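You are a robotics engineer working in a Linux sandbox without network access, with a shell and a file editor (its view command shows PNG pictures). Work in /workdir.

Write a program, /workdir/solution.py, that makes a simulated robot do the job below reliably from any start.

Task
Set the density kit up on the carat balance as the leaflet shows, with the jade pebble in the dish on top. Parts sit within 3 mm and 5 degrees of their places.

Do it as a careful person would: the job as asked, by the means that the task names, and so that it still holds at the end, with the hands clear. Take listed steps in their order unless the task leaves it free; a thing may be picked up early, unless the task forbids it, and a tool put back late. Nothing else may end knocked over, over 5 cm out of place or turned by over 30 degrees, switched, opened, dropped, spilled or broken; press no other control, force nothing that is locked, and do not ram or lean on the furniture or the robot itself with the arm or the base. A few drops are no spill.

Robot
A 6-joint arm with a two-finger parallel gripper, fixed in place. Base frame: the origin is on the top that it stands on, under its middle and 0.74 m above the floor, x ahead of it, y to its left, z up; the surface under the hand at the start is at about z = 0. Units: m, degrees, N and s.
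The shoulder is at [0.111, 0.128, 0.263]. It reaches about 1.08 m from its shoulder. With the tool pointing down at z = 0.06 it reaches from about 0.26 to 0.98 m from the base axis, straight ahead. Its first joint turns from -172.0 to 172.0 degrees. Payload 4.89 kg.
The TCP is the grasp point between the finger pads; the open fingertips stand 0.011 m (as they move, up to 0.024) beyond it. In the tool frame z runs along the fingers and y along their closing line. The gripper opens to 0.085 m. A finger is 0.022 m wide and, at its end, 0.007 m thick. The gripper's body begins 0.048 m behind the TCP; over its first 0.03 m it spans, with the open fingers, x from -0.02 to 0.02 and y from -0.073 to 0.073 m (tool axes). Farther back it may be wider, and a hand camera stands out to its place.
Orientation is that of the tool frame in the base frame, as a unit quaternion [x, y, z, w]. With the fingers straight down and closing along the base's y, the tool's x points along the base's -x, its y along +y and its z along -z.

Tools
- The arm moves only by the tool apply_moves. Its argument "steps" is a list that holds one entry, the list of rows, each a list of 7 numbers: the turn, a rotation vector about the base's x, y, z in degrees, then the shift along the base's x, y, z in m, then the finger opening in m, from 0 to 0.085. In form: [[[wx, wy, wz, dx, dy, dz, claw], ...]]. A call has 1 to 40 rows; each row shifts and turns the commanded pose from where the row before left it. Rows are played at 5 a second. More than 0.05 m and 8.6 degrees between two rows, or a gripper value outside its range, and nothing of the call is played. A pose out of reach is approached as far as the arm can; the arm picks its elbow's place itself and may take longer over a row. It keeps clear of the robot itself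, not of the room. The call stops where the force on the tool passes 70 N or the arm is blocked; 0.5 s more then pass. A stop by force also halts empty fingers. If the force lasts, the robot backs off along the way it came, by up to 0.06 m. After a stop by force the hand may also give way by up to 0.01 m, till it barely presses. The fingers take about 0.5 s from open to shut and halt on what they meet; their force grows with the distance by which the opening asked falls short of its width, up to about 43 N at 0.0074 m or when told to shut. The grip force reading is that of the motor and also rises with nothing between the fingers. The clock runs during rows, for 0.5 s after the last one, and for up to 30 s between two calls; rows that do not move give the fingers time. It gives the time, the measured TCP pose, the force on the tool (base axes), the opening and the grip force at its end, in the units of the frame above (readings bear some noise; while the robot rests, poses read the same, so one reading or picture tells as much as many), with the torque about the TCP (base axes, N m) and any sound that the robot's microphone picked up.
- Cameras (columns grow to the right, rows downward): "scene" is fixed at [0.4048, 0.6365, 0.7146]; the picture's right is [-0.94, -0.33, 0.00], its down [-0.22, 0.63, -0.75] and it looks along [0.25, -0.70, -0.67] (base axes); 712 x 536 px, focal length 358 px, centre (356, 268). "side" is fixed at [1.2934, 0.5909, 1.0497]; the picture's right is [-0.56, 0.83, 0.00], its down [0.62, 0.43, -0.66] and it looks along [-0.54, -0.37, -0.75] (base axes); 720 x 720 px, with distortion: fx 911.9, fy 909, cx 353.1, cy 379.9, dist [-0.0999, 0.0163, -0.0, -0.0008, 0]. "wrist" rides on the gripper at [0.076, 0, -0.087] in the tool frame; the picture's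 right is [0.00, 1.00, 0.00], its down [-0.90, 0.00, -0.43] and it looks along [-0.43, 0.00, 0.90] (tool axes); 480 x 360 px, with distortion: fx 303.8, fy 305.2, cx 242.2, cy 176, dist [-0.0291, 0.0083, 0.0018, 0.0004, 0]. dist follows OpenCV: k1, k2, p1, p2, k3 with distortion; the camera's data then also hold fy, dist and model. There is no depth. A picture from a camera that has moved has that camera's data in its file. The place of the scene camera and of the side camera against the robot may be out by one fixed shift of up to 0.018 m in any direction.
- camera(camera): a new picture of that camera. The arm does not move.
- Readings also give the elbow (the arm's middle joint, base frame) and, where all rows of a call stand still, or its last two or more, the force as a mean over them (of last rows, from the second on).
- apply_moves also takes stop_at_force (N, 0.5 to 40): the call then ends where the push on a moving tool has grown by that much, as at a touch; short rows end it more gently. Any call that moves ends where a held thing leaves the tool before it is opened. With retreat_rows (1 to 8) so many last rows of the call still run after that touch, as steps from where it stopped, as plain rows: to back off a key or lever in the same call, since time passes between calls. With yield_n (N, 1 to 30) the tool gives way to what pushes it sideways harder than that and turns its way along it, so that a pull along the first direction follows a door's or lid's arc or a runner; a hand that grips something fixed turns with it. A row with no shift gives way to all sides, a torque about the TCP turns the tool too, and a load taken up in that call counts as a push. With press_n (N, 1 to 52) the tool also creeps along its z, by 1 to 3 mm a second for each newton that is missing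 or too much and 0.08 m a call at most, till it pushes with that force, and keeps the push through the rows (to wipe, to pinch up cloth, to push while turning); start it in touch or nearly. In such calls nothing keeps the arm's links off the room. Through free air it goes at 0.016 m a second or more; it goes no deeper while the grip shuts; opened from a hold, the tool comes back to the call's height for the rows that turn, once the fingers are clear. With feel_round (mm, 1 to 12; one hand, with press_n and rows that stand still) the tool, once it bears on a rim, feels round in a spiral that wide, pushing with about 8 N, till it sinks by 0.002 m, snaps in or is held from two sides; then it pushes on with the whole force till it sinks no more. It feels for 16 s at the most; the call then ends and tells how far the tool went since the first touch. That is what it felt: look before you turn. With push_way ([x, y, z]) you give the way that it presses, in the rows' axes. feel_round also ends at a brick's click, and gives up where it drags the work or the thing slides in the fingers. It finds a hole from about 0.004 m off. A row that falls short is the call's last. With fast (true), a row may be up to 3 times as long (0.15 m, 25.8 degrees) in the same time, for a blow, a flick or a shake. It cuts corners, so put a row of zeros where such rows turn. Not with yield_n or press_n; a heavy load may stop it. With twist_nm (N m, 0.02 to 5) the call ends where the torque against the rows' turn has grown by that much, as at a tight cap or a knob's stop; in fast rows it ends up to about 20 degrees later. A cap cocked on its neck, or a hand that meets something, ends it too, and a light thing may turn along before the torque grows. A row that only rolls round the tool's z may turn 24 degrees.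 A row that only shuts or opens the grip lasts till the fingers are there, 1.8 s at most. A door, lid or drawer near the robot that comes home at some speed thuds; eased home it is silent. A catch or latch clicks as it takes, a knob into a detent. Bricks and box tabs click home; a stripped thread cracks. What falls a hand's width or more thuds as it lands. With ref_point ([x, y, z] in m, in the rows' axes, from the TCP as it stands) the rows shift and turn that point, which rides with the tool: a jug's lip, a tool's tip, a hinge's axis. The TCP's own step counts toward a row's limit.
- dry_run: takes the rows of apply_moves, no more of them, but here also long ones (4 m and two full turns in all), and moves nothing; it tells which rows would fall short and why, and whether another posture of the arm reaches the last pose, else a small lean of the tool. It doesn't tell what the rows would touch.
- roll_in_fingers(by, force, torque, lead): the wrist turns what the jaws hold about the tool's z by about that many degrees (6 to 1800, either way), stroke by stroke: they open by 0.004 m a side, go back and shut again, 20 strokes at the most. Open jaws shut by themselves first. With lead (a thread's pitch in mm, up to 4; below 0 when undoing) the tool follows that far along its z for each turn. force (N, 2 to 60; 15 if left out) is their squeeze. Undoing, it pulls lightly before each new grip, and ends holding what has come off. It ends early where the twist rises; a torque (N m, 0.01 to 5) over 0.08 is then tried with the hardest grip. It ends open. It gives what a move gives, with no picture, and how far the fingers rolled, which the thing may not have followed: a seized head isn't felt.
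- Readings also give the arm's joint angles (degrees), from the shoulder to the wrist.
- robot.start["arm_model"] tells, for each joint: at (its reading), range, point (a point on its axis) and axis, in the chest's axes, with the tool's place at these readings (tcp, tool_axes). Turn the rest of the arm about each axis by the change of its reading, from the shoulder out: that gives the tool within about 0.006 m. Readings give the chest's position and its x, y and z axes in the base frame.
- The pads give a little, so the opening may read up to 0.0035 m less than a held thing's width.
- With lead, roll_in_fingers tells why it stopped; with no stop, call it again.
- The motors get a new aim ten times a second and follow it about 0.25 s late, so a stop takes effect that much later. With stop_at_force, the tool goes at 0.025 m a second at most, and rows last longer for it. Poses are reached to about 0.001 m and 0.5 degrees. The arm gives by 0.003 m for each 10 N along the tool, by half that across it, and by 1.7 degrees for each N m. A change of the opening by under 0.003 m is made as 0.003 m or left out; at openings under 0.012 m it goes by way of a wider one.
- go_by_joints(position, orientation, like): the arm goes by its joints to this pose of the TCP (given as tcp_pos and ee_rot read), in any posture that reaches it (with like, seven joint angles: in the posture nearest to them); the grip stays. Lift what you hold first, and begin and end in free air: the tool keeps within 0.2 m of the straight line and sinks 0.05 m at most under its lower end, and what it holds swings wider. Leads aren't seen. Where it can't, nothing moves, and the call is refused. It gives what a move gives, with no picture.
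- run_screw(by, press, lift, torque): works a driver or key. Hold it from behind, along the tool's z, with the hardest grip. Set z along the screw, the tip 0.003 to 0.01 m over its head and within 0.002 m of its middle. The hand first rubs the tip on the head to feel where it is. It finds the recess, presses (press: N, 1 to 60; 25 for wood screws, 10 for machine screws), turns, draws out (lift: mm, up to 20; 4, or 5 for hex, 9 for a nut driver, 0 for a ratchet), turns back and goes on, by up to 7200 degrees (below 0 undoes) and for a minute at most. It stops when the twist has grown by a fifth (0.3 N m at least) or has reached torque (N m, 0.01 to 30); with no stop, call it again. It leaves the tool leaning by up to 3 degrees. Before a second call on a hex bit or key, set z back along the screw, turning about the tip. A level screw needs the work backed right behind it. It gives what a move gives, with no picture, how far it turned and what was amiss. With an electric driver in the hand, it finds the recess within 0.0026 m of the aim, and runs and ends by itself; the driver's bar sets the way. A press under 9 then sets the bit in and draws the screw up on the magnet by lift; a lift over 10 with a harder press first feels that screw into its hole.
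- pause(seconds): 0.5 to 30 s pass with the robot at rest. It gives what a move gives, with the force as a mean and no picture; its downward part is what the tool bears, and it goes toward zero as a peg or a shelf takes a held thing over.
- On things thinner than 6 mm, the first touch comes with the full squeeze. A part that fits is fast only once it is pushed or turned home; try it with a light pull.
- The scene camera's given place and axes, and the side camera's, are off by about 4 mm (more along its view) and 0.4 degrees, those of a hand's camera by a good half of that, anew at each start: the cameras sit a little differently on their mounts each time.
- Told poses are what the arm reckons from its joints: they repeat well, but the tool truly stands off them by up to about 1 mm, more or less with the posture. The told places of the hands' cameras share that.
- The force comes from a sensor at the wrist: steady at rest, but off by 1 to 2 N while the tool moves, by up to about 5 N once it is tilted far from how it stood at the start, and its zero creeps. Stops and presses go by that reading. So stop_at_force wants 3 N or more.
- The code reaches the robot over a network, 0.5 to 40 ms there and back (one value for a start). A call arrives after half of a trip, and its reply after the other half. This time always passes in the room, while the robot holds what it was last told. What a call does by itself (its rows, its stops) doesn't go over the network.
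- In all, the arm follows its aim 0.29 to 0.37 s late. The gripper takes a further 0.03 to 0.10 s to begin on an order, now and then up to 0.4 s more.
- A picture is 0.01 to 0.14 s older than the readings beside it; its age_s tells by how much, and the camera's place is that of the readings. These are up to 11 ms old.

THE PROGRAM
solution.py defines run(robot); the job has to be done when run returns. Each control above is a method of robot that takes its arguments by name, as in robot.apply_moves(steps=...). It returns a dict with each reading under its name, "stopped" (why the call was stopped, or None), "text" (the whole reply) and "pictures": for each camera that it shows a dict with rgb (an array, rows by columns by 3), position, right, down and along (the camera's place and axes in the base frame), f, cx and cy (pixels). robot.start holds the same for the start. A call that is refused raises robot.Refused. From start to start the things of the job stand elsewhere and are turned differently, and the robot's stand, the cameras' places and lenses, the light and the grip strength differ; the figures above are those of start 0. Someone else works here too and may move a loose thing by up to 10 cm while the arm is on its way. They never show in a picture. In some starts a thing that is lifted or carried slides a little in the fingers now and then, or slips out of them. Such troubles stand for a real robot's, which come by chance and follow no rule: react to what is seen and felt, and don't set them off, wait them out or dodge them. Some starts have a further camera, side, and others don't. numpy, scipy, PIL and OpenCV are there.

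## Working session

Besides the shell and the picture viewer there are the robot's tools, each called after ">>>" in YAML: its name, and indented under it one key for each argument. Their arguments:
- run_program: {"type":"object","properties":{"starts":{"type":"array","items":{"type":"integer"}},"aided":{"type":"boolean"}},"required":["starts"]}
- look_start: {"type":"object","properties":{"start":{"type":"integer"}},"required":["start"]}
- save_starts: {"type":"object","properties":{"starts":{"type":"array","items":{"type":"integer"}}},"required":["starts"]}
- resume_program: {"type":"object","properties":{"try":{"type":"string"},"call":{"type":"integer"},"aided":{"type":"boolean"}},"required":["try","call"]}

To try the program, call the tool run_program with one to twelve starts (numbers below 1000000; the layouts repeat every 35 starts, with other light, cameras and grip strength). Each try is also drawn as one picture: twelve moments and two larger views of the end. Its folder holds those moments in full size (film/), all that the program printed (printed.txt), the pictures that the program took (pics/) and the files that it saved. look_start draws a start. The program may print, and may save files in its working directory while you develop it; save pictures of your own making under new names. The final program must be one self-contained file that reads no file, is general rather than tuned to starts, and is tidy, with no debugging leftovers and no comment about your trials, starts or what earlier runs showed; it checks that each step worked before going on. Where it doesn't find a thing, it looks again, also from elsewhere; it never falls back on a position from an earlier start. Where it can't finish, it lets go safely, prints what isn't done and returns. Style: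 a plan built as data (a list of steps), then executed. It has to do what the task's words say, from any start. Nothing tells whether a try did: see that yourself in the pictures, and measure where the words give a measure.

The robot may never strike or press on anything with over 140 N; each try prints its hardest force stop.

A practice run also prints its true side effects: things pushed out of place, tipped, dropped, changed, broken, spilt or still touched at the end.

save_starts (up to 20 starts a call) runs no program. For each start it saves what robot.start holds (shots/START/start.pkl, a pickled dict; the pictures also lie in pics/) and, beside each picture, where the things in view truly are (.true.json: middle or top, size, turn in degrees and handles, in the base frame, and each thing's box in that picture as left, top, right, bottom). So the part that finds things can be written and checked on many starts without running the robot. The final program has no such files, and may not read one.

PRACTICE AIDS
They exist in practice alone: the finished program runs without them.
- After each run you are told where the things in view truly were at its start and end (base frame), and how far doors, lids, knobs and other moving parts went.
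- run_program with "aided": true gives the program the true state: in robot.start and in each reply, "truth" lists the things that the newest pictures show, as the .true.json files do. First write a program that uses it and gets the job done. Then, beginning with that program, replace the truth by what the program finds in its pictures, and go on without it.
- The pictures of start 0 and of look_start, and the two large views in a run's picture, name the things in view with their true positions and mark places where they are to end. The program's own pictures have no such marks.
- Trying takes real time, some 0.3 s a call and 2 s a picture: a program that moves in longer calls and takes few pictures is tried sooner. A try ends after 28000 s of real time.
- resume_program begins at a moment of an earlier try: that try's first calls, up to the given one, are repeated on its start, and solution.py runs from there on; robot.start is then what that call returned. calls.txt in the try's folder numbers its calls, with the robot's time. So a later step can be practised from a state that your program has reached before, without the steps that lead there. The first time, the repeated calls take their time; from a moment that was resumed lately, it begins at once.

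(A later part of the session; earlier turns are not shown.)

```bash
cd /workdir && cat src/h_find.py src/e_search.py
```

```text
# ---------------------------------------------------------------- finding the things

SEATED = np.array([0.003, 0.003, 0.003, 6 * DEG, 6 * DEG, 3 * DEG])
ASKED, AIMED, IN_DISH = (0.003, 0.003, 5 * DEG), (0.0024, 0.0024, 2.5 * DEG), (0.012, 0.005, PI)


def misfit(name, T, seat):
    """How far the part at T is from this seat: sideways, in height, and in angle but for turns that leave it alike."""
    shape, error = SHAPES[name], inverse(seat) @ T
    shift = carry(error, shape.middle) - shape.middle
    turn = abs(wrap(yaw_of(error) * 2 * PI / shape.period)) * shape.period / (2 * PI) if shape.period else 0.0
    return np.hypot(*shift[:2]), abs(shift[2]), max(turn, tilt_of(error))


def walls_round(bench):
    """The walls behind and beside the table, for a balance at this pose."""
    return [box(span(2), (-1, -0.41), (0, 2), bench)] + [box((s * 0.9, s * 2), span(2), (0, 2), bench) for s in SIDES]


def slack_at(T):
    return RESTING if tilt_of(T) < 1.5 * DEG and abs(T[2, 3]) < 0.002 else LOOSE


class Finder(Rig):
    """Keeps track of where the things are. bench is the pose that the table's things are laid out from."""

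    def __init__(self, robot):
        super().__init__(robot)
        self.bench, self.lost = np.eye(4), set()

    def solids(self, without=()):
        """While the tall leaflet isn't found, the strip of the table behind the balance is kept clear of."""
        strip = BALANCE in self.places and LEAFLET not in self.places
        return super().solids(without) + [box(span(2), (-0.41, -0.14), (0, 0.27), self.bench)] * strip

    def find_balance(self):
        """Spots the balance in the fixed cameras, if need be with the arm out of their way. Returns near views."""
        pictures = {name: picture for name, picture in self.robot.start['pictures'].items() if name != 'wrist'}
        self.ascend(self.raised(self.tool, 0.33 - self.tool[2, 3]))
        self.unseen = [box(span(2), span(2), (0, 0.27))]
        home, tried = self.tool.copy(), []
        for attempt in range(5):
            spots = spot_balance([View(picture) for picture in pictures.values()])
            for score, T in [spot for spot in spots if all(apart(spot[1], old)[0] > 0.12 for old in tried)][:1]:
                if score > 0.33 or attempt >= 2:
                    tried.append(T)
                    self.room = walls_round(flat(*T[:2, 3], 0, yaw_of(T)))
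                    views = self.look_round(carry(T, (0, 0.02, 0.05)), 0.42, 3)
                    if self.shows_balance(views, T):
                        return views
            self.travel(self.arm.drawn_in(home, 0.4 - 0.05 * (attempt % 2), 0.1 + 0.1 * (attempt % 2)))
            pictures = {name: self.robot.camera(camera=name)['pictures'][name] for name in pictures}
        raise Unable("the balance isn't to be seen")

    def shows_balance(self, views, T):
        """Searches the views for the balance round pose T; if it is there, sets the hand camera's mount right on it."""
        shape = SHAPES[BALANCE]
        sweep = Sweep(views, flat(*T[:2, 3], 0, yaw_of(T)), span(0.28), span(0.28), 0.005)
        guesses = [guess for sector in np.arange(-45, 315, 1.5).reshape(4, -1)
                   for guess in sweep.best(shape, 2, yaws=sector * DEG)]
        found = best_of(fit(shape, guess, views) for guess in guesses)
        if found.merit < 0.35:
            return False
        found = fit(shape, found.pose, views, reaches=(6, 6, 4, 3, 2, 1.5, 1.5), mount=self.mount)
        if found.merit < 0.5:
            self.mount[:] = self.told_mount
            return False
        self.bench = self.places[BALANCE] = found.pose
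        self.room = walls_round(self.bench)
        return True

    def look_over_table(self, taken, spots=(-0.3, 0.3), depth=0.03, count=3):
        spots = [carry(self.bench, (u, depth, 0.03)) for u in spots]
        spots.sort(key=lambda spot: np.linalg.norm(spot - self.tool[:3, 3]))
        return [view for spot in spots for view in self.look_round(spot, 0.42, count, taken=taken)]

    def table_sweep(self, views):
        return Sweep(views, self.bench, span(0.6), (-0.33, 0.28), 0.005)

    def sight(self, name, sweeps, thorough=False):
        """Fits of a thing in the sweeps, the best first."""
        vague = [name, *self.lost]
        fits = search(name, sweeps, self.blockers(vague), Solids(STAND + self.things(vague, 'shell')), thorough)
        self.note('seek', name, best_of(fits))
        return fits

    def survey(self):
        """Finds every thing on the table from above, and sets the hand camera's mount right on the balance."""
        views = self.find_balance()
        self.unseen = [box(span(2), (-0.41, -0.05), (0, 0.27), self.bench),
                       box(span(2), (-0.05, 0.3), (0, 0.16), self.bench)]
        views += self.look_over_table([])
        found = fit(SHAPES[BALANCE], self.bench, views, reaches=(4, 3, 2, 1.5, 1.5), mount=self.mount)
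        self.places[BALANCE] = found.pose
        missing = [LEAFLET, REST, BRIDGE, HANGER, FRAME, PEBBLE, DISH, CUP]
        for depth in (0.15, -0.1, None):
            sweep = self.table_sweep(views)
            for name in missing:
                if (found := best_of(self.sight(name, [sweep]))).merit >= FOUND:
                    self.places[name] = found.pose
            missing = [name for name in missing if name not in self.places]
            if not missing or depth is None:
                break
            views += self.look_over_table(views, (-0.35, 0, 0.35), depth, 2)
        self.unseen = []
        close = self.look_round(carry(self.bench, (0, 0, PAN_TOP)), 0.2, 4, [BALANCE])
        found = fit(SHAPES[BALANCE], self.places[BALANCE], close + views[:3], reaches=(6, 4, 3, 2, 1.5, 1.5, 1.5),
                    others=self.blockers([BALANCE]), mount=self.mount)
        self.note('calibrate', BALANCE, found)
        self.places[BALANCE] = found.pose
        self.refresh(views)

    def refresh(self, views, without=()):
        """Fits the loose things in these views anew, and marks those as lost that are no longer where they were."""
        for name, T in list(self.places.items()):
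            if name in (BALANCE, *without, *self.seated):
                continue
            found = measure(name, T, views, slack_at(T), self.blockers([name]))
            if found.merit > 0.55 and found.seen > 1:
                self.places[name] = found.pose
            elif found.seen > 0.6 and found.support * min(1.0, found.tinted + 0.4) < 0.38:
                self.note('gone', name, found)
                self.lost.add(name)

    def look_at(self, name, count=2):
        points = carry(self.places[name], SHAPES[name].marks[::5, :3])
        return self.look_round(points, 0.2 + 0.4 * np.ptp(points[:, 2]), count, [name])

    def examine(self, name):
        """Measures a thing from close by, and its neighbours with it. False if it isn't there.

        At the back of the table lie clear bags with stones in them, so more proof is asked for there.
        """
        T = self.places[name]
        views, others = self.look_at(name, 2 if slack_at(T) is RESTING else 4), self.blockers([name, *self.lost])
        found = measure(name, T, views, slack_at(T), others, reaches=(10, 6, 4, 3, 2, 1.5, 1.5))
        if found.merit < SURE and slack_at(T) is LOOSE and name != PEBBLE:
            starts = around(T, span(0.006), span(0.006), (-0.005, 0.002, 0.009))
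            found = best_of([found, grope(name, starts, views, LOOSE, others)])
        self.note('locate', name, found)
        among_clutter = name != LEAFLET and carry(inverse(self.bench) @ found.pose, SHAPES[name].middle)[1] < CLUTTER
        if found.merit < (SURE if among_clutter else FOUND):
            return False
        self.places[name] = found.pose
        self.refresh(views, [name])
        return True

    def sweeps_for(self, name):
        """Takes pictures round the thing's last place, then all over the table. Gives sweeps of table and balance."""
        def top(views):
            return Sweep(views, self.places[BALANCE] @ flat(z=PLATE_TOP), span(0.15), span(0.15), 0.004)

        if name in self.places:
            centre = carry(self.places[name], SHAPES[name].middle) * (1, 1, 0)
            views = self.look_round(centre + 0.03 * UP, 0.38, 4, [name])
            self.refresh(views, [name])
            origin = shifted(self.bench, centre - self.bench[:3, 3])
            yield Sweep(views, origin, span(0.26), span(0.26), 0.004), top(views)
        views = []
        for depth in (0.03, 0.15, -0.1):
            views += self.look_over_table(views, (-0.33, 0, 0.33), depth, 2)
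            self.refresh(views, [name])
            yield self.table_sweep(views), top(views)

    def find_again(self, name):
        """Looks for a thing that isn't where it was, and checks what may be it from close by. True if it is found."""
        self.lost.discard(name)
        tried = []
        for count, sweeps in enumerate(self.sweeps_for(name), 1):
            for found in self.sight(name, sweeps, thorough=True):
                untried = all(misfit(name, found.pose, T)[0] > 0.008 for T in tried)
                if found.merit > DOUBTFUL and untried and len(tried) < 2 * count:
                    tried.append(found.pose)
                    self.places[name] = found.pose
                    if found.merit >= FOUND if name == LEAFLET else self.examine(name):
                        return True
        self.places.pop(name, None)
        return False

    def locate(self, name):
        """Measures a loose part from close by, and finds the things again that have gone from their places."""
        if not (name in self.places and name not in self.lost and self.examine(name) or self.find_again(name)):
            raise Unable(f"the {name} isn't to be seen")
        for other in sorted(self.lost):
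            self.find_again(other)

    def confirm(self, name):
        """Makes sure in a new picture that the part and its neighbours are still in their places. Returns its pose."""
        T, views = self.places[name], [self.look()]
        found = measure(name, T, views, slack_at(T) * (0.2, 0.2, 0.02, 0.1, 0.1, 0.2), self.blockers([name]))
        self.note('hover', name, found)
        if found.seen > 0.15 and (found.support < 0.42 or misfit(name, found.pose, T)[0] > 0.004):
            self.lost.add(name)
        self.refresh(views, [name])
        if self.lost:
            raise Trouble(f"the {' and the '.join(sorted(self.lost))} can't be seen in the same place any more")
        return T if name == PEBBLE else found.pose

    def on_seat(self, step, T, limits=AIMED):
        """Whether the part at T is in its place over the pan's middle; for the pebble, whether it lies in the dish."""
        errors = misfit(step.part, T, self.places[BALANCE] @ flat(z=level_of(step)))
        return all(np.less(errors, IN_DISH if step.part == PEBBLE else limits))

    def is_seated(self, step, views, limits=AIMED):
        """Whether the views show the part on its seat; None if they show too little of it."""
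        name = step.part
        found = measure(name, self.places[name], views, SEATED, self.blockers([name]),
                        reaches=(10, 6, 4, 3, 3, 2, 2, 1.5, 1.5))
        self.note('seated', name, found, (misfit(name, found.pose, self.places[BALANCE] @ flat(z=level_of(step))) / np.array([MM, MM, DEG])).round(1))
        if replace(found, tinted=1.0).merit < FOUND:
            return None if found.seen < 0.3 else False
        self.places[name] = found.pose
        return self.on_seat(step, found.pose, limits)


DOUBTFUL, FOUND, SURE = 0.36, 0.45, 0.6


class Sweep:
    """Searches a patch of the table for a shape, by how well its marks run along the edges of several views."""

    def __init__(self, views, origin, x, y, cell, known=Solids([])):
        self.views, self.origin, self.ranges, self.cell, self.layers = views, origin, (x, y), cell, {}
        self.grid = np.stack(np.meshgrid(np.arange(*x, cell), np.arange(*y, cell), [0.0]), -1)[:, :, 0]
        self.grain = []
        for view in views:
            tone = cv2.GaussianBlur(np.sqrt(view.rgb.astype(np.float32) / 255 + 0.02), (0, 0), 1.0)
            gy, gx = np.gradient(tone, axis=(0, 1))
            xx, yy, xy = (gx * gx).sum(2), (gy * gy).sum(2), (gx * gy).sum(2)
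            grain = np.dstack([xx - yy, 2 * xy]) / (xx + yy + 0.012 ** 2)[..., None]
            grain *= view.unexplained(known)[..., None]
            blur = 0.4 * cell * view.focal[0] / max(view.eye[2] / max(-view.camera[2, 2], 0.4), 0.1)
            self.grain.append(cv2.GaussianBlur(grain.astype(np.float32), (0, 0), max(blur, 0.5)))

    def _layer(self, level):
        """At this level, per cell, the form that tells how well a 3D tangent runs along the pictures' edges."""
        if level not in self.layers:
            points = carry(self.origin, self.grid + UP * level * self.cell)
            total = np.zeros((6, *points.shape[:2]), np.float32)
            seen = np.full(points.shape[:2], 0.7, np.float32)
            for view, grain in zip(self.views, self.grain):
                pixels, local = view.project(points)
                shown = view.shows(pixels, local)
                c, s = np.moveaxis(sample(grain, pixels) * shown[..., None], -1, 0)
                right, down, along = (self.origin[:3, :3].T @ view.camera[:3, :3]).T
                ray = (local[..., :2] / np.maximum(local[..., 2:], 0.03)).astype(np.float32)
                a = [right[i] - ray[..., 0] * along[i] for i in range(3)]
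                b = [down[i] - ray[..., 1] * along[i] for i in range(3)]
                for k, (i, j) in enumerate(zip(*np.triu_indices(3))):
                    term = c * (a[i] * a[j] - b[i] * b[j]) + s * (a[i] * b[j] + b[i] * a[j])
                    total[k] -= term * (1 if i == j else 2)
                seen += shown
            self.layers[level] = total / seen
        return self.layers[level]

    def _tint(self, level, colour):
        """At this level, per cell, how much the pictures show of the colour."""
        if (level, colour) not in self.layers:
            points = carry(self.origin, self.grid + UP * level * self.cell)
            total, seen = np.zeros(points.shape[:2]), 0.7
            for view in self.views:
                pixels, local = view.project(points)
                shown = view.shows(pixels, local)
                total, seen = total + shown * sample(view.tint(colour), pixels), seen + shown
            self.layers[level, colour] = (total / seen).astype(np.float32)[None]
        return self.layers[level, colour]

    def _peaks(self, shape, lie, yaws):
        """Pairs (score, pose) of the shape, lying as given, that score more than their neighbours, the best first."""
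        marks = shape.all_marks if tilt_of(lie) > 60 * DEG else shape.marks
        points, tangents = carry(lie, np.vstack([marks[:, :3], shape.skin])), marks[:, 3:] @ lie[:3, :3].T
        if yaws is None:
            period = shape.period if abs(lie[2, 2]) > 0.999 else 2 * PI
            yaws = np.arange(0, period + 1e-6, self.cell / np.hypot(*points[:, :2].T).max())
        rows, columns = self.grid.shape[:2]
        top, turn = np.full((rows, columns), -1.0, np.float32), np.zeros((rows, columns))
        first, second = np.triu_indices(3)
        for yaw in yaws:
            score, ways = np.zeros((rows, columns), np.float32), carry(flat(yaw=yaw), tangents)
            cells = np.round(carry(flat(yaw=yaw), points) / self.cell).astype(int).tolist()
            for (dx, dy, level), weights in itertools.zip_longest(cells, (ways[:, first] * ways[:, second]).tolist()):
                if abs(dx) >= columns or abs(dy) >= rows:
                    continue
                into = score[max(-dy, 0):rows - max(dy, 0), max(-dx, 0):columns - max(dx, 0)]
                layer = self._layer(level) if weights else self._tint(level, shape.colour)
                layer = layer[:, max(dy, 0):rows + min(dy, 0), max(dx, 0):columns + min(dx, 0)]
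                for channel, weight in zip(layer, weights or [0.6 * len(tangents) / len(shape.skin)]):
                    if abs(weight) > 0.05:
                        into += weight * channel
            turn[score > top] = yaw
            top = np.maximum(top, score)
        peaks = np.argwhere(top == ndimage.maximum_filter(top, 5))
        for row, column in peaks[np.argsort(-top[tuple(peaks.T)])][:400]:
            yield top[row, column] / len(marks), self.origin @ flat(*self.grid[row, column], turn[row, column]) @ lie

    def best(self, shape, count, lies=(np.eye(4),), yaws=None, avoid=None):
        """The likeliest poses of the shape, lying in one of these ways on the table or on the solids to avoid."""
        peaks = heapq.merge(*(self._peaks(shape, lie, yaws) for lie in lies), key=lambda pair: -pair[0])
        resting = (T for _, T in peaks if avoid is None or abs(overlap(shape, T, avoid)) < 0.02)
        return list(itertools.islice(resting, count))

    def coarser(self, known):
        return Sweep(self.views, self.origin, *self.ranges, 0.007, known)

    def patches(self, colour, avoid, count=2):
        """Poses on the strongest patches of the colour at any height, with x along their length."""
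        volume = np.concatenate([self._tint(level, colour) for level in range(round(0.26 / self.cell))])
        points = carry(self.origin, self.grid + UP * self.cell * np.arange(len(volume))[:, None, None, None])
        likely = volume > 0.25
        volume[likely] *= avoid.distance(points[likely]) > 0.003
        for _ in range(count):
            peak = np.unravel_index(np.argmax(ndimage.uniform_filter(volume, 3)), volume.shape)
            if volume[peak] > 0.35:
                labels = ndimage.label(volume > 0.7 * volume[peak], np.ones((3, 3, 3)))[0]
                patch = points[labels == labels[peak]]
                length = np.linalg.svd(patch - patch.mean(0), full_matrices=False)[2][0]
                yield flat(*patch.mean(0), np.arctan2(length[1], length[0])) @ pose(turn=(0, -np.arcsin(length[2]), 0))
                volume[np.linalg.norm(points - patch.mean(0), axis=3) < 0.07] = 0


def overlap(shape, T, solids):
    """How deep the thing at T reaches into the solids or the table."""
    centres, radii = carry(T, shape.balls[:, :3]), shape.balls[:, 3]
    return (radii - np.minimum(solids.distance(centres), centres[:, 2])).max()


def measure(name, T, views, slack=RESTING, others=None, **options):
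    if name == PEBBLE:
        return fit_blob(SHAPES[name], T, views, slack, others)
    return fit(SHAPES[name], T, views, slack, others=others, **options)


def ranked(fits):
    return sorted(fits, key=lambda found: -found.merit)


def best_of(fits):
    return max(fits, key=lambda found: found.merit, default=Fit(np.eye(4), 0.0, 0.0))


def grope(name, starts, views, slack, others):
    """The best fit from many starting poses."""
    rough = ranked(measure(name, T, views, slack, others, reaches=(8, 4, 2)) for T in starts)
    return best_of(measure(name, found.pose, views, slack, others) for found in rough[:4])


def around(T, xs, ys, zs, tips=(0,)):
    """Poses round T: shifted along the axes, and tipped about the y axis."""
    return [pose((x, y, z), (0, tip, 0)) @ T for x, y, z, tip in itertools.product(xs, ys, zs, tips)]


def odd_lies(shape):
    """The ways in which a fallen part may rest: leaning with any side up, or lying on top of something."""
    leans = []
    for tilt in np.arange(1, 12) * 15 * DEG:
        spins = np.linspace(0, shape.period, 1 + int(shape.period * np.sin(tilt) / (16 * DEG)), endpoint=False)
        leans += [shape.laid(pose(turn=(tilt, 0, 0)) @ flat(yaw=spin)) for spin in spins]
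    return leans + [shifted(lie, UP * h) for lie in shape.lies for h in np.arange(0.014, 0.22, 0.007)]


def doubted(fits):
    return [replace(found, support=found.support - 0.05) for found in fits]


def usual_fits(name, sweep, others, avoid):
    """Batches of fits of the thing in the sweep: upright, by its colour alone, and lying on the table."""
    shape, views = SHAPES[name], sweep.views
    for lie in shape.lies:
        guesses = sweep.best(shape, 4, [lie], np.arange(-24, 25, 1.2) * DEG if name == LEAFLET else None, avoid)
        yield [measure(name, T, views, RESTING, others) for T in guesses]
        if name not in (LEAFLET, REST):
            yield doubted(measure(name, T, views, LOOSE, others, reaches=(10, 8, 6, 4, 3, 2, 1.5)) for T in guesses)
        if name in (HANGER, PEBBLE) and lie is shape.lies[0]:
            rolls, shifts = (HEADINGS, (-0.02, 0, 0.02)) if name == HANGER else ((0,), (0,))
            for patch in sweep.patches(shape.colour, avoid):
                patch = patch if name == HANGER else flat(*patch[:3, 3])
                starts = [patch @ pose((x, 0, 0), (roll, 0, 0)) @ pose(-shape.skin.mean(0))
                          for roll in rolls for x in shifts]
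                yield [grope(name, [T for T in starts if overlap(shape, T, avoid) < 0.025], views, LOOSE, others)]


def odd_fits(name, sweep, others, avoid):
    """A batch of fits of a part that leans on something or lies on top of it."""
    if name in (FRAME, BRIDGE, CUP, DISH):
        guesses = sweep.coarser(others).best(SHAPES[name], 150, odd_lies(SHAPES[name]), avoid=avoid)
        yield doubted(grope(name, guesses[first::5], sweep.views, LOOSE, others) for first in range(5))


def search(name, sweeps, others, avoid, thorough=False):
    """Fits of the thing anywhere in the sweeps that rest on the table or on the solids to avoid, the best first."""
    stages = itertools.zip_longest(*(usual_fits(name, sweep, others, avoid) for sweep in sweeps), fillvalue=())
    last_resort = odd_fits(name, sweeps[0], others, avoid) if thorough else ()
    fits = []
    for batch in itertools.chain(itertools.chain.from_iterable(stages), last_resort):
        fits += [found for found in batch if -0.012 < overlap(SHAPES[name], found.pose, avoid) < 0.008]
        if best_of(fits).merit > SURE:
            break
    return ranked(fits)


def balance_likeness(T, view):
    """How well brightness and blueness round pose T follow the balance: white case, dark panel, blue top round it."""
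    panel = [(x, 0.0962 + 0.053 * share, 0.058 - 0.0284 * share, light, blue)
             for x, share, light, blue in [(x, 0.35, 0.6, -0.3) for x in np.linspace(-0.035, 0.035, 6)]
             + [(x, share, 0.15, 0.3) for x in np.linspace(-0.07, 0.07, 10) for share in (0.75, 0.9)]
             + [(x, 0.35, 0.45, 1.3) for x in (-0.07, -0.063, 0.063, 0.07)]]
    top = [(x, y, PLATE_TOP, 0.85, 0) for x in np.linspace(-0.07, 0.07, 5) for y in (-0.075, 0.072, 0.087)]
    top += [(x, y, PLATE_TOP, 0.85, 0) for x in (-0.07, 0.07) for y in (-0.04, 0, 0.04)]
    slots = [(x, y, 0.065, 0.35, 0) for x in (-0.02, 0, 0.02) for y in (-0.053, -0.041, 0.041, 0.053)]
    table = [(x, y, 0, 0.45, 1) for x in (-0.15, 0.15) for y in np.linspace(0, 0.16, 5)]
    table += [(x, 0.21, 0, 0.45, 1) for x in np.linspace(-0.09, 0.09, 5)]
    spots = np.array(panel + top + slots + table)
    pixels, local = view.project(carry(T, spots[:, :3]))
    shown = view.shows(pixels, local)
    if shown.mean() < 0.6:
        return 0.0
    colour = sample(view.rgb, pixels[None, shown])[0].astype(float)
    seen = colour.mean(1), (colour[:, 2] - colour[:, 0]) / (colour.sum(1) + 60)
    return np.mean([np.nan_to_num(np.corrcoef(seen[k], spots[shown, 3 + k])[0, 1]) for k in (0, 1)])


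def spot_balance(views):
    """Scored poses at which the far views may show the balance, the best first. The robot stands on its table."""
    shape, guesses = SHAPES[BALANCE], []
    for view in views:
        sweep = Sweep([view], np.eye(4), span(1.0), span(1.0), 0.008)
        peaks = [T for sector in np.arange(0, 360, 2.5).reshape(18, -1)
                 for T in sweep.best(shape, 100, yaws=sector * DEG)]
        peaks = [T for T in peaks if np.all(np.abs(inverse(T)[:2, 3] - TABLE_MIDDLE) < TABLE_HALF)]
        guesses += sorted(peaks, key=lambda T: -balance_likeness(T, view))[:25]
    spots = []
    for T in guesses:
        fits = [fit(shape, T, [view], RESTING * (1, 1, 20, 1, 1, 1), (6, 4, 3, 2, 2, 1.5)) for view in views]
        scores = [found.support * balance_likeness(found.pose, view) for found, view in zip(fits, views)]
        spots.append((sum(scores), fits[np.argmax(scores)].pose))
    return sorted(spots, key=lambda pair: -pair[0])
```

```bash
cd /workdir && cat src/j_job.py
```

```text
# ---------------------------------------------------------------- doing the job

AS_GRIPPED = np.array([1.5 * MM, 1.0 * MM, 0.1 * MM, 0.2 * DEG, 0.2 * DEG, 0.25 * DEG])
SAGGING = np.array([1.5 * MM, 0.5 * MM, 0.7 * MM, 0.2 * DEG, 1.0 * DEG, 0.15 * DEG])
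SLID = np.array([0.004, 0.001, 0.004, 1.0 * DEG, 5 * DEG, 1.5 * DEG])
BEARER = np.array([MM, MM, 0.1 * MM, 0.03 * DEG, 0.03 * DEG, 0.3 * DEG])


def squared_up(before, planned):
    """A part's pose in the tool frame once the pads have centred it and turned its faces flat against them."""
    off = before @ inverse(planned)
    return pose(off[:3, 3] * (1, 0, 1), rotvec(off) * (0, 1, 0)) @ planned


def next_nudge(misses):
    """The sideways offset from the measured seat that is likeliest to go in.

    misses are the offsets, with their heights, at which the part met a rim. Rims are bevelled: deeper means nearer.
    """
    grid = np.stack(np.meshgrid(*[np.linspace(-3, 3, 31) * MM] * 2), -1)
    belief = np.exp(-0.5 * (grid ** 2).sum(2) / (1.1 * MM) ** 2)
    if misses:
        distance = np.linalg.norm(grid[:, :, None] - np.array(misses)[:, :2], axis=3)
        unexplained = np.array(misses)[:, 2] - np.minimum(distance, 0.0025)
        belief *= (1 - 0.75 * np.exp(-(distance / (1.1 * MM)) ** 4)).prod(2)
        belief *= np.exp(-0.5 * len(misses) * unexplained.var(2) / (0.8 * MM) ** 2)
    return np.r_[grid.reshape(-1, 2)[np.argmax(ndimage.gaussian_filter(belief, 3))], 0]


class Job(Carrier):
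    """Moves the parts one by one."""

    def __init__(self, robot, plan):
        super().__init__(robot)
        self.plan = plan
        self.grasp, self.taken_from, self.anchor = None, np.eye(4), np.eye(4)
        self.fallen, self.shoves = set(), 0
        self.nudges, self.pushed, self.lag = 0, None, 0.0015

    # ---- taking

    def take(self, step, grip):
        """Grips the part and lifts it a little."""
        name, T = step.part, self.places[step.part]
        way, rise = way_in(name, T, T @ grip.pose), self.rise(name, T)
        self.grip(grip.opening)
        self.go(self.overhead(way[0], rise - (way[0] - way[-1])[2, 3]))
        self.confirm(name)
        self.move(way[0], CARRY)
        T = self.confirm(name)
        way = way_in(name, T, T @ grip.pose)
        self.settle(way[0], tries=1)
        if not self.play(timed(way, NEAR), stop_at_force=5):
            self.balked.append(way[-1])
            raise Trouble(f'the fingers met something on their way down to the {name}')
        self.settle(T @ grip.pose, tries=2)
        self.grip(grip.width - step.squeeze)
        self.note('gripped', name, None)
        if not -0.006 < self.width - grip.width < 0.006 or self.width < self.claw + 0.0015:
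            self.grip(grip.opening)
            self.balked.append(way[-1])
            raise Trouble(f"the jaws didn't close on the {name}")
        self.held, self.grasp, self.held_width, self.taken_from = name, grip, self.width, self.places.pop(name)
        self.in_hand = self.anchor = squared_up(inverse(self.tool) @ T, inverse(grip.pose))
        self.move(shifted(self.tool, UP * 0.015), NEAR / 2)
        self.check_hand()

    def check_hand(self):
        """Makes sure that the part is still in the fingers, and measures how it sits there. Returns the view."""
        if not self.holding():
            raise Trouble(f'the {self.held} is no longer in the fingers')
        view = self.look()
        if self.held != PEBBLE:
            self.measure_in_hand(view)
        return view

    def measure_in_hand(self, view):
        """The anchor is how the part was gripped. It moves only where the picture clearly shows that the part has slid.

        The bridge is held by one end and sags a little.
        """
        name, near = self.held, copy.copy(view)
        near.tool = np.eye(4)
        others = Solids(placed(self.things(kind='blockers'), inverse(view.tool)))
        sags, slack = ((0, 0.8 * DEG, -0.8 * DEG), SAGGING) if name == BRIDGE else ((0,), AS_GRIPPED)
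        found = best_of(measure(name, pose(turn=(0, sag, 0)) @ self.anchor, [near], slack, others) for sag in sags)
        self.note('in hand', name, found)
        if found.support < 0.76:
            slides = np.arange(-0.012, 0.0121, 0.004)
            starts = around(self.anchor, slides, (0,), slides + 0.002, np.arange(-12, 13, 6) * DEG)
            slid = grope(name, starts, [near], SLID, others)
            self.note('in hand?', name, slid)
            if slid.support > max(found.support + 0.12, 0.52) and slid.merit > found.merit:
                found, self.anchor = slid, slid.pose
                self.note('event', name, 'slid')
        if found.support > 0.4:
            self.in_hand = found.pose

    # ---- putting

    def bring(self, place):
        """Moves the held part straight to this pose, if the hand has room there."""
        goal = place @ inverse(self.in_hand)
        if self.arm.clearance(line(self.tool, goal), self.grasp.hand, Solids([TABLE] + self.solids())).min() < -0.002:
            raise Trouble(f'the {self.held} has slid so far that the hand has no room')
        self.move(goal, stop_at_force=8)

    def lower(self, place, force=4):
        """Lowers the held part straight down to the height of this pose. False if it touches before."""
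        down = place[2, 3] - (self.tool @ self.in_hand)[2, 3]
        return self.play(timed(line(self.tool, shifted(self.tool, UP * down)), CREEP), stop_at_force=force)

    def aim_at(self, step, target):
        """The target, after the held part and the thing that is to bear it have been measured in one picture."""
        view, T = self.check_hand(), self.places[step.onto]
        found = fit(SHAPES[step.onto], T, [view], BEARER, (4, 3, 2, 1.5, 1.5), self.blockers([step.onto]))
        self.note('target', step.onto, found)
        if found.seen > 0.25 and found.support < 0.3:
            raise Trouble(f"the {step.onto} can't be seen in the same place any more")
        return found.pose @ inverse(T) @ target if found.seen > 0.1 and found.support > 0.45 else target

    def seat(self, step, target):
        """Lowers the held part onto its seat and lets go; where it meets a rim, tries a little to the side."""
        name, misses = step.part, []
        clear, joint = step.entry + 0.003, (0, 0, step.meets)
        self.carry_over(shifted(target, UP * (step.entry + 0.02)))
        self.aim_at(step, target)
        self.bring(shifted(target, UP * (step.entry + 0.02)))
        self.check_hand()
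        while len(misses) < 10:
            self.bring(shifted(target, UP * clear))
            aim = self.aim_at(step, target)
            over = shifted(aim, next_nudge(misses) + UP * clear)
            self.settle(over @ inverse(self.in_hand), carry(self.in_hand, joint))
            self.note('aligned', name, aim)
            for force in (4, 6, 6):
                before = self.tool[2, 3]
                home = self.lower(aim, force)
                self.note('lowered', name, aim)
                height = misfit(name, self.tool @ self.in_hand, aim)[1]
                if home or height < 0.0015 or before - self.tool[2, 3] < 0.0007:
                    break
            self.check_hand()
            sideways, height, angle = misfit(name, self.tool @ self.in_hand, aim)
            if sideways < 0.003 and height < max(0.002, 0.3 * step.entry) and angle < 4 * DEG:
                return self.release(shifted(aim, -UP * step.drop))
            self.note('event', name, f'not in: {sideways:.4f} {height:.4f} {angle / DEG:.1f}')
            misses.append(carry(self.tool @ self.in_hand, joint) - carry(aim, joint))
            self.move(shifted(self.tool, UP * (clear + 0.001 - min(height, step.entry))), NEAR / 2)
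        raise Trouble(f"the {name} doesn't go onto its seat")

    def set_down(self, place):
        """Lays the held part on the table and lets go."""
        self.carry_over(shifted(place, UP * 0.012))
        self.check_hand()
        self.bring(shifted(place, UP * 0.012))
        self.check_hand()
        self.settle(shifted(place, UP * 0.008) @ inverse(self.in_hand), tries=2)
        self.lower(shifted(place, UP * -0.002))
        self.release(place)

    def release(self, T):
        name, self.held = self.held, None
        self.places[name] = T
        self.grip(self.grasp.opening)
        way = way_in(name, T, self.tool)
        self.move(backed(self.tool), NEAR * 0.7)
        self.ascend(self.raised(self.tool, (way[0] - self.tool)[2, 3] + 0.01))
        self.grip(OPEN)

    # ---- with an empty hand

    def reach_for(self, T, opening, name):
        """Brings the tool, with the jaws at this opening, to 2 cm behind the pose T at a part."""
        if T is None:
            raise Unable(f'there is no room to touch the {name}')
        self.go(self.overhead(backed(T)))
        self.grip(opening)
        self.confirm(name)
        self.move(backed(T), CARRY)
        self.move(between(T, backed(T), 0.5), stop_at_force=5)

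    def shove(self, name):
        """Pushes a part that no grip gets at toward the open."""
        self.shoves += 1
        if self.shoves > 6:
            raise Unable(f'there is no room to grip the {name}')
        start, push = self.next_push(name, self.places[name])
        self.note('event', name, f'shove {(inverse(self.bench)[:3, :3] @ push).round(3)}')
        self.reach_for(start, 0.0, name)
        self.move(start, NEAR / 2, stop_at_force=4)
        self.lost.add(name)
        self.move(shifted(start, push), NEAR / 2, stop_at_force=6)
        self.places[name] = shifted(self.places[name], push - 0.006 * unit(push))
        self.move(shifted(self.tool, -0.005 * unit(push)))
        self.withdraw()

    def feel_cup(self):
        """The two ends of the clear cup look alike, so the shut fingers feel whether its upper end is the open one."""
        shape, T = SHAPES[CUP], self.places[CUP]
        turned = T @ pose(2 * shape.middle, (PI, 0, 0))
        upright, upside_down = (T, turned) if T[2, 2] > 0 else (turned, T)
        inside = carry(upright, (0, 0, 0.063))
        poses = [tool_pose(inside, yaw, pitch) @ pose((0, 0, -fingertip(0)))
                 for yaw in HEADINGS[::2] for pitch in (0, 20 * DEG, -20 * DEG)]
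        goal = self.best_touch(poses, 0.0, CUP)
        self.reach_for(goal, 0.0, CUP)
        is_open = self.play(timed(line(self.tool, goal), 2 * CREEP), stop_at_force=4)
        self.note('event', CUP, f'felt open={is_open} {apart(self.tool, goal)[0]:.4f}')
        self.places[CUP] = upright if is_open else upside_down
        self.move(backed(goal))
        if is_open:
            self.fallen.discard(CUP)

    def pebble_offset(self):
        """How far the pebble lies from the middle of the dish and of the pan."""
        return (self.places[PEBBLE] - (self.places[DISH] + self.places[BALANCE]) / 2)[:3, 3] * (1, 1, 0)

    def pebble_off_centre(self):
        """Whether another push is worth it; a little more is put up with after each."""
        return self.nudges < 8 and np.linalg.norm(self.pebble_offset()) > (1.2 + 0.12 * self.nudges) * MM

    def centre_pebble(self):
        """The fingers don't fit into the dish. One passes just above its rim and pushes the pebble to the middle.

        The pebble rocks back a little after a push; lag makes up for that.
        """
        dish, T, opening, offset = self.places[DISH], self.places[PEBBLE], 0.05, self.pebble_offset()
        if self.pushed is not None:
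            self.lag = np.clip(self.lag + 0.7 * offset @ self.pushed, 0, 0.004)
        self.pushed, self.nudges = unit(offset), self.nudges + 1
        heading = np.arctan2(offset[1], offset[0])
        radius = np.hypot(*(PEBBLE_RADII * (np.cos(heading - yaw_of(T)), np.sin(heading - yaw_of(T)))))
        start = np.r_[T[:2, 3], heights(SHAPES[DISH].balls, dish)[1] + 0.0018 + fingertip(opening)]
        start += unit(offset) * (radius - opening / 2 + 0.005)
        end = start - offset - unit(offset) * (0.005 + self.lag)
        start = self.best_touch([tool_pose(start, heading + s * PI / 2) for s in SIDES], opening, PEBBLE)
        self.reach_for(start, opening, PEBBLE)
        self.settle(shifted(start, UP * 0.005), tries=2)
        self.move(start, 2 * CREEP, stop_at_force=3)
        self.move(shifted(start, end - start[:3, 3]), CREEP, stop_at_force=3)
        self.move(shifted(self.tool, 0.003 * unit(offset)), 2 * CREEP)
        self.move(backed(self.tool))

    # ---- after a trouble

    def withdraw(self):
        """Takes the tool up till the hand is above all that stands near it, and opens it if it is empty."""
        ends, solids = (backed(self.tool), shifted(self.tool, UP * 0.04)), Solids(self.solids())
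        back, up = (self.arm.clearance(line(self.tool, B)[1:], self.balls(), solids).min() for B in ends)
        if not self.held and back > up + MM and up < 0.01:
            self.move(ends[0])
        near = [heights(SHAPES[name].balls, T)[1] for name, T in self.places.items()
                if name != LEAFLET and np.linalg.norm((T - self.tool)[:2, 3]) < 0.2]
        self.ascend(self.overhead(self.tool, max(near, default=0) + 0.04 - heights(self.balls(), self.tool)[0]))
        if not self.held:
            self.grip(OPEN)

    def free_hand(self):
        """Gets the hand clear, and sets down what it still holds."""
        self.play([], rest=4)
        if self.held and not self.holding():
            self.note('event', self.held, f'slipped {(self.tool @ self.in_hand)[:3, 3].round(3)}')
            self.places[self.held] = flat(*carry(self.tool @ self.in_hand, SHAPES[self.held].middle)[:2])
            self.lost.add(self.held)
            self.fallen.add(self.held)
            self.held = None
        self.withdraw()
        if self.held:
            self.check_hand()
            name, T = self.held, self.tool @ self.in_hand
            grips = [Grip(inverse(self.in_hand), self.grasp.width, self.grasp.opening, 0.0, 0.0)]
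            for lie in [*stopovers(name, self.taken_from), as_it_lies(name, self.taken_from), as_it_lies(name, T)]:
                move = self.choose(name, T, grips, sum(self.free_spots(name, self.taken_from[:3, 3], lie), []))
                if move:
                    return self.set_down(move.target)
            raise Unable(f'there is no room to set the {name} down')

    def let_go(self):
        """Ends with an empty hand that is clear of everything."""
        for _ in range(3):
            with contextlib.suppress(Trouble, Unable, self.robot.Refused):
                return self.free_hand()
        with contextlib.suppress(Trouble, self.robot.Refused):
            if self.held:
                on_table = shifted(self.tool, -UP * heights(self.balls(), self.tool)[0])
                self.play(timed(line(self.tool, on_table), NEAR), stop_at_force=4)
                self.release(self.tool @ self.in_hand)

    # ---- the steps

    def move_part(self, step):
        """Takes the part to its seat; if no grip serves for that, to a free spot from where one may."""
        name = step.part
        self.locate(name)
        if name == CUP and name in self.fallen and abs(self.places[CUP][2, 2]) > 0.9:
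            self.feel_cup()
        if self.on_seat(step, self.places[name]):
            return self.seated.append(name)
        T, may_seat = self.places[name], name != CUP or name not in self.fallen
        move = self.next_move(step, T, EASY, may_seat=may_seat) or self.next_move(step, T, TIGHT, may_seat=may_seat)
        if move is None:
            return self.shove(name)
        self.note('chosen' if move.to_seat else 'event', name, move.grip, '' if move.to_seat else f'regrasp {tilt_of(move.target) / DEG:.0f}')
        self.take(step, move.grip)
        if not move.to_seat:
            return self.set_down(move.target)
        self.seat(step, move.target)
        self.seated.append(name)
        self.review()

    def review(self):
        """Looks at the parts seated so far from the top down, and strikes off those that aren't on their seats."""
        while self.seated:
            step = self.plan[len(self.seated) - 1]
            if self.is_seated(step, self.look_at(step.part, 3)) is not False:
                return
            self.note('event', step.part, 'not seated')
            self.seated.pop()

    def carry_out(self):
        """Works through the plan. After a trouble, the hand is freed and the parts are checked before it goes on."""
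        plan, tries, troubled = self.plan, collections.Counter(), False
        while troubled or len(self.seated) < len(plan) or self.pebble_off_centre():
            step = plan[min(len(self.seated), len(plan) - 1)]
            tries[step.part] += 1
            if tries[step.part] > 30:
                raise Unable(f"the {step.part} doesn't get onto its seat")
            try:
                if troubled:
                    self.free_hand()
                    self.review()
                    troubled = False
                elif PEBBLE in self.seated:
                    self.centre_pebble()
                    self.review()
                else:
                    self.move_part(step)
            except Trouble as trouble:
                print(f'{trouble}; trying again')
                self.note('trouble', step.part, '')
                troubled = True

    def inspect(self):
        """The steps that a last look from all round doesn't show as done."""
        views = self.look_round(carry(self.places[BALANCE], (0, 0, 0.13)), 0.3, 4, self.seated)
        return [step for step in self.plan if self.is_seated(step, views, ASKED) is False]


def run(robot):
    job = Job(robot, PLAN)
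    try:
        job.survey()
        job.carry_out()
        undone = job.inspect()
    except Exception as reason:
        job.note('error', '', reason)
        print(f'Stopped: {reason}.')
        undone = PLAN[len(job.seated):]
    job.let_go()
    for step in undone:
        print(f'Not done: put {step.words}.')
    if not undone:
        print('The density kit is set up, with the pebble in the dish.')
```

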